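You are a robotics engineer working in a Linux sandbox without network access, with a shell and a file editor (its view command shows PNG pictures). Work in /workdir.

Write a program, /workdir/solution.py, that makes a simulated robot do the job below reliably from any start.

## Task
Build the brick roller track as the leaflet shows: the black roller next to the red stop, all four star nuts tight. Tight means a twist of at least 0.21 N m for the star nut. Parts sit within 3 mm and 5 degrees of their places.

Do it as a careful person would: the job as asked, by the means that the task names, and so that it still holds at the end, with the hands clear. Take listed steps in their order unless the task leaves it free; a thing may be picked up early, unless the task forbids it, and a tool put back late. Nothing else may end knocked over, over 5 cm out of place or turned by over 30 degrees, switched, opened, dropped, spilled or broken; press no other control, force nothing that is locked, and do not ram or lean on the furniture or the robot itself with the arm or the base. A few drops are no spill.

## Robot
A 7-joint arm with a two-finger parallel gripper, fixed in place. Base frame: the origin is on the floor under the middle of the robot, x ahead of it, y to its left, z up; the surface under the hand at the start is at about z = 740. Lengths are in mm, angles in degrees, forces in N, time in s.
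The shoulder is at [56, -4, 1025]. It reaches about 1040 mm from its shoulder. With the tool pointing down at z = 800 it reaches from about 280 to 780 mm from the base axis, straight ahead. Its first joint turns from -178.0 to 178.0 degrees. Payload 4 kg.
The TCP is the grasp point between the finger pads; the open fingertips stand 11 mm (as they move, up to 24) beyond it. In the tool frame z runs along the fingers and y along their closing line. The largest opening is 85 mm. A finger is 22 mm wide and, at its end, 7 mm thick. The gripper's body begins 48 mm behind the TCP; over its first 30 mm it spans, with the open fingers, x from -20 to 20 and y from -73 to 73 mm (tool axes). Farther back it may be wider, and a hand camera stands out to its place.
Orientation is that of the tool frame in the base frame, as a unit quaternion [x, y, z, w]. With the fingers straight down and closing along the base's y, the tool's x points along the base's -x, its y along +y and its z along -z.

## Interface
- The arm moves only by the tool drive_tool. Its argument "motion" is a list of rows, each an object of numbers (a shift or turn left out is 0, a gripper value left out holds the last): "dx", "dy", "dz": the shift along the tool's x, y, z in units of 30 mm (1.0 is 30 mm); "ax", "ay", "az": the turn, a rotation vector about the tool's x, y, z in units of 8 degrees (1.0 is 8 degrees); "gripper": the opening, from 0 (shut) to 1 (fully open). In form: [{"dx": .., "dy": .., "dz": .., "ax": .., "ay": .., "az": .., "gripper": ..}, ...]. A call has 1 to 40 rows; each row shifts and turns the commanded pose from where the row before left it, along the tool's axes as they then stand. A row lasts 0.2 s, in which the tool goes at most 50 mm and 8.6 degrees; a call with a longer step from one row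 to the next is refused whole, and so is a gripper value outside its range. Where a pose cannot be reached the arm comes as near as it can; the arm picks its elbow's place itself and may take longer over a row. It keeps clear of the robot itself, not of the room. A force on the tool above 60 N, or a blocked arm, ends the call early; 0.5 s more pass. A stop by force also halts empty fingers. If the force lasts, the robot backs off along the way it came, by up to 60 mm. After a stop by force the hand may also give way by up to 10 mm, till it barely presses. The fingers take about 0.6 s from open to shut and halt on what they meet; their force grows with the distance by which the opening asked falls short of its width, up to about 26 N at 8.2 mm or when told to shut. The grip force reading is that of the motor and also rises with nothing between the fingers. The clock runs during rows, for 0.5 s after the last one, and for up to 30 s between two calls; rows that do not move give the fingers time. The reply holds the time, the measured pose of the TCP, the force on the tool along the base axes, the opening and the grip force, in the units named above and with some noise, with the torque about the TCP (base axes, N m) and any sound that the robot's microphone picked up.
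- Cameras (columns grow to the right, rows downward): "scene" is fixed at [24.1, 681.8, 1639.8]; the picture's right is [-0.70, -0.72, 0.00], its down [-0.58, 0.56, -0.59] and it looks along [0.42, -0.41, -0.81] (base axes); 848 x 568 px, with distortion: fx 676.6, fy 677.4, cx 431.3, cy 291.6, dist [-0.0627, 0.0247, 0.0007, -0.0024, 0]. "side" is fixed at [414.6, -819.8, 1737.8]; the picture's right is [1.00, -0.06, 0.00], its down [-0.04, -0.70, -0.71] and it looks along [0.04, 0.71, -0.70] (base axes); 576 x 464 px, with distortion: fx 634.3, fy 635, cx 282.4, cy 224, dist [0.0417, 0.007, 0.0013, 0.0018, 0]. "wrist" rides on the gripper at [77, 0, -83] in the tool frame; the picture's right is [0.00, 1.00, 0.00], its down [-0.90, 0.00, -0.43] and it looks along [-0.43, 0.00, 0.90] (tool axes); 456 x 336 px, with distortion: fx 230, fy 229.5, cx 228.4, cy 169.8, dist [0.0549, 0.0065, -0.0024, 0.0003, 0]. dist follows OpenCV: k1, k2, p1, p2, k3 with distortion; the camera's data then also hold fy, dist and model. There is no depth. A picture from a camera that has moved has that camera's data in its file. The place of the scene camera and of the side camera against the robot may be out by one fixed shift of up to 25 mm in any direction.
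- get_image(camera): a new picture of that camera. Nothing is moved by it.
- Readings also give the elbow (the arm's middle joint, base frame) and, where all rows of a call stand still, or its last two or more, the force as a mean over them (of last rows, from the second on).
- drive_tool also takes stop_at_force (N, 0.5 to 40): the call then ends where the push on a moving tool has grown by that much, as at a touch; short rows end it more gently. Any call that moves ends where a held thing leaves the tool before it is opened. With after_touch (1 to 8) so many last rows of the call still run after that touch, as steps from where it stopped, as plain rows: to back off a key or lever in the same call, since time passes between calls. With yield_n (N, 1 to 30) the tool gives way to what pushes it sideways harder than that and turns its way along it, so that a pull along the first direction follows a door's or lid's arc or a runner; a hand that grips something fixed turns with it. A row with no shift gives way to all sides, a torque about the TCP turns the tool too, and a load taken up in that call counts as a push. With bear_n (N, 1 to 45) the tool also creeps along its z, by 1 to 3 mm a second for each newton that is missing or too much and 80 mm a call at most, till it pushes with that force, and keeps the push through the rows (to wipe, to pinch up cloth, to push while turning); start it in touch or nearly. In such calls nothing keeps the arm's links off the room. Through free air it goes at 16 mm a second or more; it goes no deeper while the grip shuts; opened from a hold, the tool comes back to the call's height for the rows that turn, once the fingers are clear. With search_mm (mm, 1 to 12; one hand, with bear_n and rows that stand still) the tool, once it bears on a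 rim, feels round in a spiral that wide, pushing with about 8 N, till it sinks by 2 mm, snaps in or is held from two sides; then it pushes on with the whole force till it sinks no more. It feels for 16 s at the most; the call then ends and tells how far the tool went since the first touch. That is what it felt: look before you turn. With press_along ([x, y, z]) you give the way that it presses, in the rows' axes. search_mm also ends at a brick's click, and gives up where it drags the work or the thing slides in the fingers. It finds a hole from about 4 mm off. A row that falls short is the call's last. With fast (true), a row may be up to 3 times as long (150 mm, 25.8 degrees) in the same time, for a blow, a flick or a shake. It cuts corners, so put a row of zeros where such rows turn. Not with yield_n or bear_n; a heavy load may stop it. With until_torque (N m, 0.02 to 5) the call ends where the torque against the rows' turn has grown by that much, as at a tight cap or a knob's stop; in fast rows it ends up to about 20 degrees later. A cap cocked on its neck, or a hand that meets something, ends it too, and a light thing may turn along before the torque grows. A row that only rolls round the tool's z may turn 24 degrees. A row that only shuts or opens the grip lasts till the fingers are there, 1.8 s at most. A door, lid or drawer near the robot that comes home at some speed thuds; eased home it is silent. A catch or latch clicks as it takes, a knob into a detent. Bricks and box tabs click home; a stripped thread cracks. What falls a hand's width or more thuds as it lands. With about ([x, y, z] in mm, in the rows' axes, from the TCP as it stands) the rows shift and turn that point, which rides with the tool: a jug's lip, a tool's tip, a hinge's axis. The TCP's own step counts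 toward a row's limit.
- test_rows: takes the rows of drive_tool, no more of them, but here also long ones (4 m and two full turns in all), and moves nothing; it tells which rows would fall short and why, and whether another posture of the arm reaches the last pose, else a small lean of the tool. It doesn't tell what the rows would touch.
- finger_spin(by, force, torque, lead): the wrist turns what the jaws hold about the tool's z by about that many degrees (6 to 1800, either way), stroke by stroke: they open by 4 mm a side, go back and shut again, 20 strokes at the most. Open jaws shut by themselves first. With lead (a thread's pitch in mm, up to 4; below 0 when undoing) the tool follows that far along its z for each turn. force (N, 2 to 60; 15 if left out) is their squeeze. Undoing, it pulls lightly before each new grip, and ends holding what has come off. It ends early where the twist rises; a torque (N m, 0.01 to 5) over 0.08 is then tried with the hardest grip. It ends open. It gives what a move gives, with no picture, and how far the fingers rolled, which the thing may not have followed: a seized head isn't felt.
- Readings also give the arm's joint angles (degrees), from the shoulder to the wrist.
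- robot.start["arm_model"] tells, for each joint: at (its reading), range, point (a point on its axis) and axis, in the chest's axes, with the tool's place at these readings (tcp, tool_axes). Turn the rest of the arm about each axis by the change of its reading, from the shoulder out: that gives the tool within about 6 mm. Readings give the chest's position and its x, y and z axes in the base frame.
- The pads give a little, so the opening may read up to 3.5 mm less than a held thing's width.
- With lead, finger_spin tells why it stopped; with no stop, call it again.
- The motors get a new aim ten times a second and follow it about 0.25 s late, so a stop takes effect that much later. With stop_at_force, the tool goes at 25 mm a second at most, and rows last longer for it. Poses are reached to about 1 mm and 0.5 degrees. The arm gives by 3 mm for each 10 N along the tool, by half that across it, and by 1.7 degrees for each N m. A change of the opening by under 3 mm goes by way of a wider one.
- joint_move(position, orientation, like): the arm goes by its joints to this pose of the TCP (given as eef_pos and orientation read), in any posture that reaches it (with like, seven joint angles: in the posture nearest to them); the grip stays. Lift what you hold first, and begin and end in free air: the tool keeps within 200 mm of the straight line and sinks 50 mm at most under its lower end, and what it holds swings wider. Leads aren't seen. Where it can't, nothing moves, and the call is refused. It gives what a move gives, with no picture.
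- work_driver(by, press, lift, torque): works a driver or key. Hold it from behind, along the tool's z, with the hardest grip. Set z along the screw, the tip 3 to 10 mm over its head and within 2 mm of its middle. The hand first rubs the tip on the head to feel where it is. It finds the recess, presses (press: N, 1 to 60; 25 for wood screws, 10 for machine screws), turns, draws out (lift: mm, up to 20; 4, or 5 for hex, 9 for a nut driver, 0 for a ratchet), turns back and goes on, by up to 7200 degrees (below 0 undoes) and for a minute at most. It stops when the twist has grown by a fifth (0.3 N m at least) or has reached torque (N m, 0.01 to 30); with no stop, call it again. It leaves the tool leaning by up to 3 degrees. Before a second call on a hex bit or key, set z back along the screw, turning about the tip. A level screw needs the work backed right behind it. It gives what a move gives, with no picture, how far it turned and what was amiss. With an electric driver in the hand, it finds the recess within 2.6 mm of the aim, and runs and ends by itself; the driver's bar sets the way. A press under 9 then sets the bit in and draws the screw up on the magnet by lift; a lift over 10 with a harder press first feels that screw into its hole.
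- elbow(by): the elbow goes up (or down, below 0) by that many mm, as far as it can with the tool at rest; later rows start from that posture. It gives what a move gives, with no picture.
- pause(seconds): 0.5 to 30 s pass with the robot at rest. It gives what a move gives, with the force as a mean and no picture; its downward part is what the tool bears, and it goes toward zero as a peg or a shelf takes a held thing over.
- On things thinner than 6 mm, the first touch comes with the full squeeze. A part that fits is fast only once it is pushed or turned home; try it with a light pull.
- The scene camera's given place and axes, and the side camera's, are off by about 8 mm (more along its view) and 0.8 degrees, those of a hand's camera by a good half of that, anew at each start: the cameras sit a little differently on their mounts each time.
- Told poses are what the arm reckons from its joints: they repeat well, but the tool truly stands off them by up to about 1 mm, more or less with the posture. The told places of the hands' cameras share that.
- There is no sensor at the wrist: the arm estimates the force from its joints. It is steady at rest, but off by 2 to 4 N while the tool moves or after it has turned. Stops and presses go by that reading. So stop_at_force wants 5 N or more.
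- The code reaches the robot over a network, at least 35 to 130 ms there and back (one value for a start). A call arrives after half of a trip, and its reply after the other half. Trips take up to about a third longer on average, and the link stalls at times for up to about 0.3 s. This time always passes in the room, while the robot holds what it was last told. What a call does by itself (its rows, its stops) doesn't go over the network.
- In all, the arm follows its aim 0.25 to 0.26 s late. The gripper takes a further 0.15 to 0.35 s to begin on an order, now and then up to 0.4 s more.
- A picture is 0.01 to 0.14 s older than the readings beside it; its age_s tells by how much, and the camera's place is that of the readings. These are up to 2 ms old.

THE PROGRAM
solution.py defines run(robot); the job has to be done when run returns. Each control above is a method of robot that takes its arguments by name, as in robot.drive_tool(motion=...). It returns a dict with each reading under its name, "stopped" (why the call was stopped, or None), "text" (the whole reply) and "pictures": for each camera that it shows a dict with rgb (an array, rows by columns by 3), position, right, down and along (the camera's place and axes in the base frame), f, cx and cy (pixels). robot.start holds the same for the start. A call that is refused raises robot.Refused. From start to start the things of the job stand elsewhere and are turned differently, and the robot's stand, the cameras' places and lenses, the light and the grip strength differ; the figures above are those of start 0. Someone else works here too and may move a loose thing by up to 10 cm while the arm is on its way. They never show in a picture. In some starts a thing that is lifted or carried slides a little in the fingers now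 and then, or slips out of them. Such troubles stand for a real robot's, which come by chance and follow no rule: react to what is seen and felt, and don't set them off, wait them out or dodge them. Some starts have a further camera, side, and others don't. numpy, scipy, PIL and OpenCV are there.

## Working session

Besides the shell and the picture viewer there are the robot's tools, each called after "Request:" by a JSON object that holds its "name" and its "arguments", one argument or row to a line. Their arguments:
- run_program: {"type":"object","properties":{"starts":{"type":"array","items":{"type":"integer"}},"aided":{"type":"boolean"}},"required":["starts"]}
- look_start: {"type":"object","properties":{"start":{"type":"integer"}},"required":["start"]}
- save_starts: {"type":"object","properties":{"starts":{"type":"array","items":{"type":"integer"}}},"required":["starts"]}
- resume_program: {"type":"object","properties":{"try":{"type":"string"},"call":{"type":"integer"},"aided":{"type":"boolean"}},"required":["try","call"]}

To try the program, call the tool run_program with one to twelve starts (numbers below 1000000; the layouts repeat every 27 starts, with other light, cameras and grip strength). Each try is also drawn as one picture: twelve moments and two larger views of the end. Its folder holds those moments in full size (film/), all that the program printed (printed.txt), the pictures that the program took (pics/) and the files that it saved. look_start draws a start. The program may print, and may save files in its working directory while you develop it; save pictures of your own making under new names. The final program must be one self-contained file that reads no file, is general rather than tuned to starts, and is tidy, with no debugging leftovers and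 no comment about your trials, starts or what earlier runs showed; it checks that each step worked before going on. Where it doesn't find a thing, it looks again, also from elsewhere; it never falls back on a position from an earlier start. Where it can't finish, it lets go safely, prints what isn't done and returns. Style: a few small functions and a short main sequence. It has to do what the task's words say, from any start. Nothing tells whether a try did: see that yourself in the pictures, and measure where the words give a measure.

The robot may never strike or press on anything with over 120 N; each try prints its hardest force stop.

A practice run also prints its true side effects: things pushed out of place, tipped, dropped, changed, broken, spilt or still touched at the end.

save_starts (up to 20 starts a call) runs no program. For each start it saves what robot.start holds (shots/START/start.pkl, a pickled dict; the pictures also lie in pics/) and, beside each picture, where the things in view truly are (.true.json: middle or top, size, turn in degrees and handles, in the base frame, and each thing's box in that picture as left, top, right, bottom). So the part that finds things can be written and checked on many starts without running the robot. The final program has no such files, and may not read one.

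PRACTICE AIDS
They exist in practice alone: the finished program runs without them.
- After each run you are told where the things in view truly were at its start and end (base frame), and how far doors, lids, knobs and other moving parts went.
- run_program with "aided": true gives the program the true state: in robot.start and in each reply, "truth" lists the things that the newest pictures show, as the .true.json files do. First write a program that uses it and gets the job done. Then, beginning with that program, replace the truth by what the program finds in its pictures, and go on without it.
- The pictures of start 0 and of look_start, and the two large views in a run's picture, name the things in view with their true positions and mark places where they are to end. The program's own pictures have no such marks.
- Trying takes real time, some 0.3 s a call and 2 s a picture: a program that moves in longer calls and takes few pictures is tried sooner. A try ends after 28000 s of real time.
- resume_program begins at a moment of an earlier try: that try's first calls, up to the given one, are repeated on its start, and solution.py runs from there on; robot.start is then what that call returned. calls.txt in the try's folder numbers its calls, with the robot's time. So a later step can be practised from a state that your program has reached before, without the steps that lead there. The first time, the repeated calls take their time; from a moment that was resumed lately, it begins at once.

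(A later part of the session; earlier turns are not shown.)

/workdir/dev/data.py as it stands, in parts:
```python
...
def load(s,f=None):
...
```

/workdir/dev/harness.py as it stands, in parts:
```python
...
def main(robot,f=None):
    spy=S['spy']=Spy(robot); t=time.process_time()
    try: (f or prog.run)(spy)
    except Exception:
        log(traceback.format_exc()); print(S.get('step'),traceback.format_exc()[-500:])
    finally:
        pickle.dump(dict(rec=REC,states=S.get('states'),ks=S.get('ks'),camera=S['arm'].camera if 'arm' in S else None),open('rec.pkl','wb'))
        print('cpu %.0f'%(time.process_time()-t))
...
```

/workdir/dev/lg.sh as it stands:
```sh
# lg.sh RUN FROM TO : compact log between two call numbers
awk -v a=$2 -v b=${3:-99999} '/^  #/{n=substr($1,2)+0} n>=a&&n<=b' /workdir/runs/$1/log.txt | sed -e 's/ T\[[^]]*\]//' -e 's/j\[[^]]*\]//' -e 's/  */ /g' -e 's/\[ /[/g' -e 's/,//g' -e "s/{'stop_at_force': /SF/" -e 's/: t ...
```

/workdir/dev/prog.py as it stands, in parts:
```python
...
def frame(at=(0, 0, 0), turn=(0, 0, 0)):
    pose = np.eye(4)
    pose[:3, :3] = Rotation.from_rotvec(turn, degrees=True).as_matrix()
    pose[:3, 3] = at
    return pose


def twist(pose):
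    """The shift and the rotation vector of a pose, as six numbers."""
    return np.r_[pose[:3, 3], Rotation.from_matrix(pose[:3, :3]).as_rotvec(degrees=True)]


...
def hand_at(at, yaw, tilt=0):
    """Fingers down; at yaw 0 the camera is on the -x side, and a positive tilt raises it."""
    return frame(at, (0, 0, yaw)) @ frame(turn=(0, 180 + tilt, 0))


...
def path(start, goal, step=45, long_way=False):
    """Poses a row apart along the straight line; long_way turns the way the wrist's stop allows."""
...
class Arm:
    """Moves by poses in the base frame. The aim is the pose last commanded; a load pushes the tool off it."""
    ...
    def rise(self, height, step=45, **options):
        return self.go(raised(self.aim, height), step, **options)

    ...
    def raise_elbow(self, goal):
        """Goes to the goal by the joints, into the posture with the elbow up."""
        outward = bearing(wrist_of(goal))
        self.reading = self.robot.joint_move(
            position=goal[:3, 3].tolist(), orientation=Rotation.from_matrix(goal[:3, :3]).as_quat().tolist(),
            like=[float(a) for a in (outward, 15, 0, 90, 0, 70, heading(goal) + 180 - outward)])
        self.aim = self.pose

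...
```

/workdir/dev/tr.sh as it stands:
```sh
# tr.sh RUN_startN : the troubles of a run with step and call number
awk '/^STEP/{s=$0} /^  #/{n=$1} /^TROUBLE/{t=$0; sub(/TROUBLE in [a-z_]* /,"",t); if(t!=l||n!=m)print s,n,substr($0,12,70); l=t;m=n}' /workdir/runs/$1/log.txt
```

View /workdir/dev/a.png

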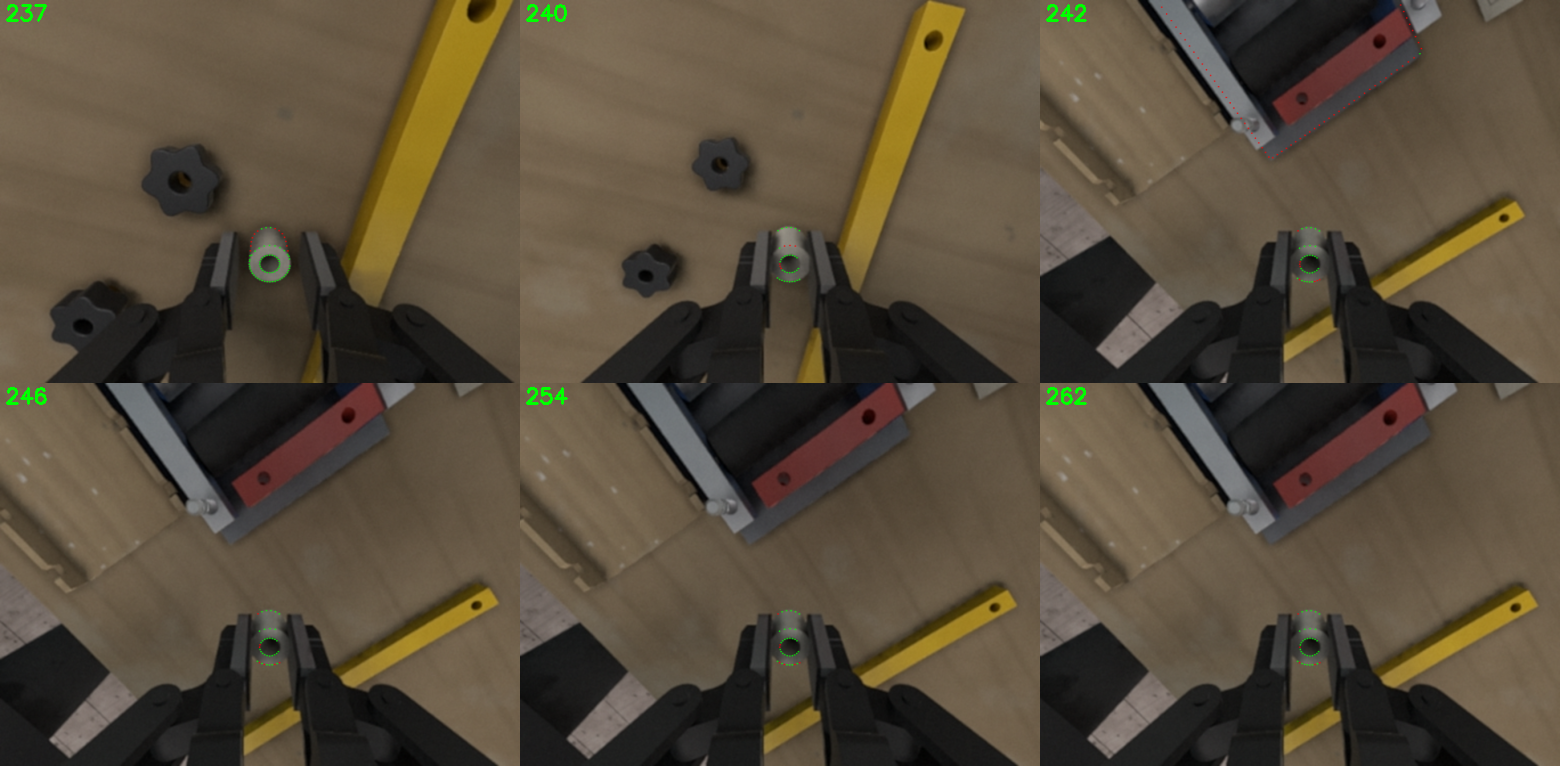

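```bash
cd /workdir; grep -E "^  #(232|239|241|242|244) " runs/027_start2/log.txt | sed 's/F\[.*w/w/'; grep -E "^  #(296|305|306) " runs/027_start4/log.txt | sed 's/F\[.*w/w/'; python3 - <<'EOF'
import pickle,re,glob,numpy as np
st=pickle.load(open('/workdir/shots/0/start.pkl','rb')) if glob.glob('/workdir/shots/0/start.pkl') else None
if st: print([j['range'] for j in st['arm_model']['joints']] if 'joints' in st['arm_model'] else st['arm_model'])
for f in sorted(glob.glob('/workdir/runs/027_*/log.txt')):
    J=np.array([eval(m) for m in re.findall(r' j(\[[^]]*\])',open(f).read())])[3:]
    print(f.split('/')[3],J.min(0),J.max(0))
EOF
```

```text
  #232 18 t322 [516.0, -183.8, 838.0] w30.3 j[-30, 45, -21, 84, -158, -64, 18]  
  #239 5 t328 [516.6, -184.1, 808.0] w17.7 j[-31, 48, -21, 86, -156, -60, 17]  
  #241 40 t336 [532.9, -7.6, 889.2] w17.7 j[-37, 94, -127, 100, -91, -117, 175]  
  #242 4 t336 [532.9, -7.7, 889.2] w17.7 j[-38, 94, -127, 100, -91, -117, 175]  
  #244 14 t337 [532.9, -7.7, 889.2] w17.7 j[-38, 94, -127, 100, -91, -117, 175]  
  #296 20 t437 [440.2, -190.3, 839.6] w30.4 j[-42, 40, -28, 97, -156, -59, 2]  
  #305 40 t452 [515.6, -52.6, 887.8] w17.6 j[-44, 94, -127, 102, -92, -118, 175]  
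  #306 7 t453 [514.8, -51.5, 887.9] w17.6 j[-44, 94, -127, 102, -93, -117, 175]  
{'at': [-47.82, 47.85, -98.09, 91.6, 47.48, 94.87, 131.14], 'range': [[-175.0, 175.0], [-126.0, 126.0], [-175.0, 175.0], [2.0, 145.0], [-175.0, 175.0], [-117.0, 117.0], [-175.0, 175.0]], 'point': [[60.0, 0.0, -128.4], [56.0, -3.6, 0.0], [156.0, -123.5, 141.2], [257.3, -236.5, 287.1], [390.5, -77.7, 309.6], [459.8, 1.9, 318.6], [459.8, 2.0, 151.2]], 'axis': [[0.0, 0.0, 1.0], [0.741, 0.6715, 0.0], [-0.4978, 0.5493, -0.6711], [-0.5505, 0.3978, 0.734], [-0.656, -0.7499, -0.0856], [-0.7526, 0.6584, -0.0005], [-0.0008, -0.0002, 1.0]], 'slides': [False, False, False, False, False, False, False], 'tcp': [460.0, 2.1, 9.1], 'tool_axes': [[-1.0, 0.0007, -0.0008], [0.0007, 1.0, 0.0002], [0.0008, 0.0002, -1.0]]}
027_start1 [ -44    8 -102   21 -154  -96 -138] [ 71  84  52 116  35 106 175]
027_start10 [ -51    8  -72   20  -59  -27 -122] [101  78  84 134  45 118 149]
027_start11 [ -68  -30  -79    2  -74 -118 -176] [130 126 176 145 176 110 155]
027_start12 [ -24    7  -47   17  -64   29 -109] [100  67  85 100  19  96 121]
027_start13 [ -83    7  -85    3  -55 -117 -176] [115  89 129 130 176 110 138]
027_start15 [ -67    8 -154    1 -169 -118 -116] [ 95 101  94 145  24 111 176]
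027_start19 [ -79    8 -112    2  -28   12 -119] [ 66  88  68 114 104 118 140]
027_start2 [-172  -49 -176    1 -176 -118 -103] [176 108 155 145  19  96 176]
027_start26 [ -44    8  -89    7  -30  -79 -157] [ 66  88  67 121 118 118 125]
027_start3 [ -37    8  -72   19  -45  -42 -130] [ 84  88  85 136  52 118 140]
027_start4 [ -54  -85 -127    2 -176 -118 -101] [176  96 174 145  18 107 176]
027_start8 [ -97    6  -88    3  -18  -39 -137] [ 76  83  57 144  49 107 118]
```

```bash
cd /workdir; cat > dev/lj.sh <<'EOF'
# lj.sh RUN FROM TO : compact log with joints
awk -v a=$2 -v b=${3:-99999} '/^  #/{n=substr($1,2)+0} n>=a&&n<=b' /workdir/runs/$1/log.txt | sed -e 's/ T\[[^]]*\]//' -e 's/  */ /g' -e 's/\[ /[/g' -e 's/,//g' -e "s/{'stop_at_force': /SF/" -e 's/: the force on the tool.*//' | cut -c1-150
EOF
for s in 8 3 13 15; do echo == $s; sh dev/tr.sh 027_start$s | head -4; done; n=$(sh dev/tr.sh 027_start8 | head -1 | grep -o '#[0-9]*' | tr -d '#'); sh dev/lj.sh 027_start8 $((n-24)) $n
```

```text
== 8
STEP 211 rear keeper bar #224 set_down stopped in row 16: the force on the tool passed its limit at 
STEP 211 rear keeper bar #388 persist too many tries
== 3
STEP 64 rear side plate #100 enter the side plate does not go onto its seat
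STEP 414 front guide rail #456 enter the guide rail does not go onto its seat
STEP 414 front guide rail #494 free_hand stopped in row 4: the force on the tool passed its limit at 
STEP 414 front guide rail #589 persist too many tries
== 13
STEP 330 front guide rail #364 enter the guide rail does not go onto its seat
STEP 330 front guide rail #432 enter the guide rail does not go onto its seat
STEP 330 front guide rail #470 travel stopped in row 12: the force on the tool passed its limit at 81
STEP 330 front guide rail #503 travel stopped in row 11: the force on the tool passed its limit at 60
== 15
STEP 213 rear keeper bar #221 travel no clear way for the hand
STEP 213 rear keeper bar #272 fetch the keeper bar cannot be taken where it lies
STEP 213 rear keeper bar #305 look_closely the keeper bar is not where it was seen
STEP 213 rear keeper bar #414 enter the keeper bar does not go onto its seat
 #200 1 t285 [515.8 -85.3 768.1] F[0.0 0.4 2.2] w16.0 j[-14 40 1 133 16 -23 -6] 
 #201 5 t287 [515.6 -84.4 807.8] F[-0.5 -1.1 -0.7] w16.0 j[-16 33 -2 132 18 -15 -7] 
 fit bar hand q1.00 d [0. -0. 0.2 0. -0.3 -0.1] at [498.1 -83.5 785. ] 176.8 err [-0.9 -0.5 0. ]
 #203 17 t291 [486.4 196.4 880.8] F[0.1 -0.1 -0.5] w16.0 j[-36 56 -73 106 38 44 44] 
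 fit bar hand q0.77 d [0. 0. -0.1 -0. -0.2 -0.1] at [486.3 178.8 857.7] -90.4 err [0.3 -1.2 -0.3]
 fit bed q1.00 d [-0. -0.1 0. 0. 0. -0. ] at [548.8 178.4 744. ] -90.3 err [-0.2 -0.6 0. ]
 #205 3 t292 [486.8 196.2 875.0] F[-0.2 -0.4 -1.3] w16.0 j[-35 57 -73 106 38 43 44] 
 off [[-0.1 -0.2 59.1] [0.0 -0.2 58.8]] defl [-0.1 -0.1 -0.1]
 #206 6 t294 [487.4 196.0 862.9] F[0.5 0.6 0.2] w16.0 j[-35 58 -71 106 39 41 44] SF12} 
 fit bar hand q0.84 d [0. -0.1 -0.1 -0. -0.2 -0.1] at [487.1 178.4 839.8] -90.5 err [0.1 -1.6 -0.2]
 off [[0.5 -0.4 47.0] [0.6 -0.4 46.7]] defl [0.5 -0.3 -0.2]
 #208 6 t297 [487.1 196.1 816.1] F[-0.2 -3.3 5.4] w16.0 j[-33 61 -66 108 43 35 43] SF15} 
 off [[0.2 -0.3 0.2] [0.3 -0.3 -0.1]] defl [0.2 -0.2 2.9]
 #209 1 t298 [487.1 196.1 816.1] F[0.8 -2.1 -0.2] w16.0 j[-33 61 -66 108 43 35 43] 
 #210 1 t299 [487.1 196.2 816.1] F[0.6 -1.4 -0.6] w24.0 j[-33 61 -66 108 43 35 43] 
 #211 4 t300 [487.0 196.5 881.2] F[0.2 -1.7 -0.9] w24.0 j[-36 56 -74 106 38 44 44] 
STEP 211 rear keeper bar
 plan 0.0s NONE keeper bar [504.13 684.55 745. ]
 plan 0.0s keeper bar [504.13 684.55 745. ] cost 15 tilt 40/40 swing 8 head -187/-200 hold [-7.54 0. 22.95]
 #212 18 t306 [494.4 684.5 838.7] F[-1.8 -1.0 -0.1] w36.0 j[76 78 32 22 7 69 -74] 
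 fit bar q1.00 d [-0.2 -1.1 0. 0. 0. -0. ] at [503.9 683.4 745. ] 172.6 err [0.9 -0.6 0. ]
 #214 3 t307 [495.1 683.7 797.9] F[-1.3 -1.3 1.0] w36.0 j[76 80 32 24 8 65 -76] 
 fit bar q1.00 d [0.1 0.2 0. 0. 0. 0.1] at [504. 683.6 745. ] 172.6 err [1. -0.4 0. ]
 #216 5 t309 [494.8 683.3 766.5] F[-0.6 0.8 0.5] w36.0 j[76 83 32 23 8 63 -77] SF12} 
 fit bar q1.00 d [-0.4 -0.2 0. 0. 0. -0. ] at [503.6 683.4 745. ] 172.6 err [0.6 -0.6 0. ]
 #218 1 t310 [494.8 683.1 767.3] F[-0.8 0.4 0.4] w16.0 j[76 83 32 23 8 63 -77] 
 #219 5 t312 [495.3 683.0 806.3] F[0.1 0.9 -2.7] w16.0 j[76 79 31 24 8 66 -75] 
 fit bar hand q1.00 d [-0. 0. 0.6 -0. -0.1 -0.1] at [504.2 683.1 784.5] -179.5 err [0.2 -0.9 0.5]
 #221 34 t315 [494.8 681.1 944.7] F[1.1 1.6 -2.5] w16.0 j[72 76 33 3 4 86 -67] 
 fit bar hand q0.84 d [-0. 0. 0.3 -0. 0.1 -0.1] at [503.8 681.2 922.6] -179.4 err [0.8 -0.8 -0.4]
 #223 40 t324 [494.9 92.7 843.0] F[0.3 1.5 -2.8] w16.0 j[69 42 57 140 23 -21 -66] 
 #224 29 t328 [504.6 -97.2 828.1] F[1.4 1.6 -1.9] w16.4 j[-7 34 8 144 5 -39 -4] stopped in row 16
TROUBLE in set_down stopped in row 16
TROUBLE in fetch stopped in row 16
```

```bash
cd /workdir; cat > solution.py <<'EOF'
import sys,time; sys.path.insert(0,'/workdir/dev')
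import harness
from harness import *
def rows(a,poses):
    return [dict(zip(("dx","dy","dz","ax","ay","az"),(twist(inv(p)@q)/(30,30,30,8,8,8)).tolist())) for p,q in zip([a,*poses],poses)]
def tail(r):
    t=r['text']; return t[t.index('1.0]]')+5:].strip() if '1.0]]' in t else t
def f(robot):
    arm=Arm(robot); arm.rise(60); arm.raise_elbow(hand_at((450,0,1080),-180,10)); print(arm.reading['time'],arm.reading['joint angles'])
    for g in (hand_at((600,0,1000),-180,10),hand_at((900,0,1080),-180,10),hand_at((450,0,1080),-180,10)@frame(turn=(0,0,179))):
        t=time.time(); r=robot.r.test_rows(motion=rows(arm.aim,path(arm.aim,g))); print('%.1f'%(time.time()-t),{k:v for k,v in r.items() if k!='text'},r['text'])
    r=robot.drive_tool(motion=rows(arm.aim,path(arm.aim,hand_at((400,0,1500),-180,10))+path(hand_at((400,0,1500),-180,10),arm.aim))); print(r['stopped'],r['eef_pos'],list(r)[-4:],tail(r))
    arm.reading=r; arm.aim=arm.pose; r=robot.drive_tool(motion=[{'dx':0}]*3); print(r['eef_pos']); arm.reading=r; arm.aim=arm.pose
    arm.rise(-100); print(arm.reading['eef_pos'])
    for g in (hand_at((450,0,1080),-180,10),hand_at((500,500,1050),-90,10),hand_at((500,-200,1050),-340,45),hand_at((500,-190,1050),-340,45)):
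        t=arm.reading['time']; arm.raise_elbow(g); print('%.1f'%(arm.reading['time']-t),twist(inv(g)@arm.pose).round(1),arm.reading['joint angles'],tail(arm.reading))
def run(robot): harness.main(robot,f)
EOF
```

```text
(no output)
```

Request:
{"name": "run_program", "arguments": {
  "starts": [0]
}}

```text
start 0: the program ran to its end; ended at 19 s after 11 calls; force stops 0; side effects: none; picture: runs/028_start0/film.png
truly, at the start (base frame, mm): track bed middle [578.0, 250.0, 791.0], turned -90.0 degrees; slotted side plate middle [518.0, 489.0, 760.0], turned -1.0 degrees; keeper bar middle [545.0, 537.0, 745.0], turned -2.0 degrees; guide rail middle [519.0, 590.0, 747.0], turned 0.0 degrees; slotted side plate middle [494.0, 35.0, 760.0], turned -2.0 degrees; keeper bar middle [491.0, -34.0, 745.0], turned -3.0 degrees; guide rail middle [541.0, -90.0, 747.0], turned -3.0 degrees; steel roller middle [405.0, 251.0, 759.0], turned -90.0 degrees; steel roller middle [405.0, 199.0, 759.0], turned -90.0 degrees; steel roller middle [405.0, 147.0, 759.0], turned -90.0 degrees; steel roller middle [405.0, 354.0, 759.0], turned -90.0 degrees; brake roller middle [405.0, 303.0, 759.0], turned -90.0 degrees; end stop middle [438.0, 91.0, 775.0], turned -101.0 degrees; spacer middle [719.0, 633.0, 750.0], turned -98.0 degrees; spacer middle [334.0, 89.0, 750.0], turned 170.0 degrees; spacer middle [435.0, 660.0, 750.0], turned 53.0 degrees
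truly, at the end (base frame, mm): track bed middle [578.0, 250.0, 791.0], turned -90.0 degrees; slotted side plate middle [518.0, 489.0, 760.0], turned -1.0 degrees; keeper bar middle [545.0, 537.0, 745.0], turned -2.0 degrees; guide rail middle [519.0, 590.0, 747.0], turned 0.0 degrees; slotted side plate middle [494.0, 35.0, 760.0], turned -2.0 degrees; keeper bar middle [491.0, -34.0, 745.0], turned -3.0 degrees; guide rail middle [541.0, -90.0, 747.0], turned -3.0 degrees; steel roller middle [405.0, 251.0, 759.0], turned -90.0 degrees; steel roller middle [405.0, 199.0, 759.0], turned -90.0 degrees; steel roller middle [405.0, 147.0, 759.0], turned -90.0 degrees; steel roller middle [405.0, 354.0, 759.0], turned -90.0 degrees; brake roller middle [405.0, 303.0, 759.0], turned -90.0 degrees; end stop middle [438.0, 91.0, 775.0], turned -101.0 degrees; spacer middle [719.0, 633.0, 750.0], turned -98.0 degrees; spacer middle [334.0, 89.0, 750.0], turned 170.0 degrees; spacer middle [435.0, 660.0, 750.0], turned 53.0 degrees
8.5 [-7.4, 4.1, -7.6, 97.0, 0.5, 69.0, 0.0]
0.5 {'stopped': None, 'every row is in reach': '', 'pictures': {}} every row is in reach
0.4 {'stopped': None, 'would fall short': 'row 8, 9, 10, 11 (row 8: joint 4 at its end (1 is at the shoulder); short by 21.0 mm and 0.0 degrees; no clear posture reaches the last pose from here)', 'pictures': {}} would fall short: row 8, 9, 10, 11 (row 8: joint 4 at its end (1 is at the shoulder); short by 21.0 mm and 0.0 degrees; no clear posture reaches the last pose from here)
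0.3 {'stopped': None, 'every row is in reach': '', 'pictures': {}} every row is in reach
None [419.5, -0.3, 1330.4] ["joints allow a turn about the tool's z of", 'chest position', 'chest axes', 'pictures'] 
[419.7, 0.0, 1330.3]
[418.8, 0.1, 1230.0]
2.1 [ 0.5 -0.1  0.4 -0.   0.1  0.2] [-1.9, 3.8, -1.9, 97.3, 0.1, 68.8, -0.2] 
3.7 [ 0.3 -0.1  0.4  0.1 -0.2  0.2] [47.7, 49.1, 9.1, 30.9, -14.2, 93.6, 45.9] 
None e=[float(a) for a in (outward, 15, 0, 90, 0, 70, heading(goal) + 180 - outward)])
        ^^^^^^^^^^^^^^^^^^^^^^^^^^^^^^^^^^^^^^^^^^^^^^^^^^^^^^^^^^^^^^^^^^^^^^^^^^^^^^^^^^^^
  File "/workdir/dev/harness.py", line 17, in g
    try: r=f(**kw)
           ~^^^^^^
           ~~~~~~~~~~~~^^
Refused: it found no way there; nothing moved

cpu 0
```

```bash
cd /workdir; sh dev/tr.sh 027_start12 | head -4; sh dev/lj.sh 027_start12 28 52 | cut -c1-135
```

```text
STEP 29 front side plate #68 enter the side plate does not go onto its seat
STEP 29 front side plate #141 enter the side plate does not go onto its seat
STEP 29 front side plate #217 enter the side plate does not go onto its seat
STEP 29 front side plate #291 enter the side plate does not go onto its seat
 #28 5 t43 [587.3 275.0 952.5] F[-0.2 -6.0 2.9] w85.2 j[40 41 22 66 -12 71 -22] 
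 fit bed q0.90 d [6.4 1.7 0. 0. 0. 0.1] at [673.6 274.3 744. ] -91.9 err [0.6 2.3 0. ]
STOCK 11.4s [('late' 585 475 760 -1) ('late' 573 31 760 0) ('rail' 588 -77 747 178) ('rail' 669 604 747 175) ('stop' 545 80 775 -5) (' 
STEP 29 front side plate
 plan 0.3s NONE side plate [573. 30.58 760. ]
 plan 0.0s side plate [585.49 474.65 760. ] cost -67 tilt 10/10 swing 0 head -181/-272 hold [-1.35 -0. 21.61]
 #30 8 t57 [582.1 474.4 848.8] F[2.3 -6.0 3.5] w28.3 j[52 61 21 45 -12 69 -40] 
 fit plate q0.93 d [1.8 -1.5 0. 0. 0. 0.1] at [587.3 473.1 760. ] -1.0 err [1.3 1.1 0. ]
 #32 3 t59 [585.6 472.6 811.9] F[1.8 -5.0 1.4] w28.3 j[52 63 21 48 -13 64 -40] 
 fit plate q0.93 d [-0.1 -0.7 0. 0. 0. -0.1] at [587.1 472.4 760. ] -1.2 err [1.1 0.4 0. ]
 #34 5 t61 [584.6 472.7 781.7] F[0.3 1.6 1.7] w28.3 j[52 65 20 49 -13 61 -40] SF12} 
 fit plate q0.88 d [-0. -0.1 0. 0. 0. -0. ] at [587.1 472.3 760. ] -1.2 err [1.1 0.3 0. ]
 #36 1 t62 [584.8 472.3 781.9] F[-0.5 -0.3 1.6] w16.0 j[52 65 20 49 -13 61 -40] 
 #37 5 t64 [584.6 472.8 821.4] F[-0.4 2.1 -3.3] w16.0 j[53 62 22 48 -14 65 -39] 
 fit plate hand q0.93 d [-0. -0.8 -0.4 -0. -0.6 0.3] at [586.8 473.5 799.1] -0.8 err [0.8 0.5 -0.9]
 #39 17 t68 [611.7 278.5 895.2] F[-0.7 1.7 -5.0] w16.0 j[46 58 41 50 -24 85 -108] 
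 fit plate hand q0.77 d [-0. -1.1 0.7 -0. 0.4 0.4] at [612.8 276. 873.6] -91.2 err [1.8 -0. -0.4]
 fit bed q0.96 d [-0. 0. 0. 0. 0. -0.] at [673.6 274.3 744. ] -91.9 err [0.6 2.3 0. ]
 #41 3 t69 [611.6 279.2 889.8] F[-0.1 0.5 -3.6] w16.0 j[46 58 41 51 -24 84 -108] 
 #42 3 t70 [612.4 278.5 888.3] F[-1.0 1.3 -3.8] w16.0 j[46 58 41 51 -24 84 -108] 
 #43 3 t72 [611.3 279.2 889.9] F[1.3 0.5 -5.0] w16.0 j[46 58 41 51 -24 84 -108] 
 #44 3 t73 [612.1 278.5 888.9] F[0.4 -0.1 -5.2] w16.0 j[46 58 41 51 -24 84 -108] 
 #45 3 t74 [611.2 278.8 889.6] F[0.5 1.0 -6.2] w16.0 j[46 58 41 51 -24 84 -108] 
 off [[-0.3 0.1 99.5] [-0.8 0.1 99.1]] defl [-0.5 0.1 0.3]
 #46 6 t76 [611.1 278.4 884.5] F[-1.9 0.7 -0.7] w16.0 j[46 58 41 52 -24 83 -108] SF12} stopped in row 5
 fit plate hand q0.84 d [-0. -1.1 0.4 -0. -0.1 0.4] at [612.2 276.1 862.6] -91.4 err [2.2 0.1 -0.4]
 #48 4 t77 [612.4 278.6 888.6] F[0.0 1.1 -3.8] w16.0 j[46 58 41 51 -24 84 -108] 
 fit plate hand q0.81 d [-0. -1.1 0.6 -0. 0.1 0.4] at [613.5 276.3 866.9] -91.4 err [2.5 -0.7 -0.1]
 fit bed q0.98 d [0.1 -0. 0. 0. 0. 0. ] at [673.7 274.3 744. ] -91.9 err [0.7 2.3 0. ]
 #50 3 t78 [611.8 279.2 889.7] F[-1.0 -0.6 -2.6] w16.0 j[46 58 41 50 -24 85 -108] 
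 off [[0.2 0.4 99.8] [-0.2 0.5 99.0]] defl [-0. 0.5 0.4]
 #51 6 t80 [611.8 279.3 884.6] F[-1.4 -0.7 6.7] w16.0 j[46 58 41 51 -24 84 -108] SF12} 
 fit plate hand q0.81 d [-0. -1.1 0.2 -0. -0.2 0.4] at [612.8 277. 862.5] -91.5 err [1.8 -0. -0.5]
```

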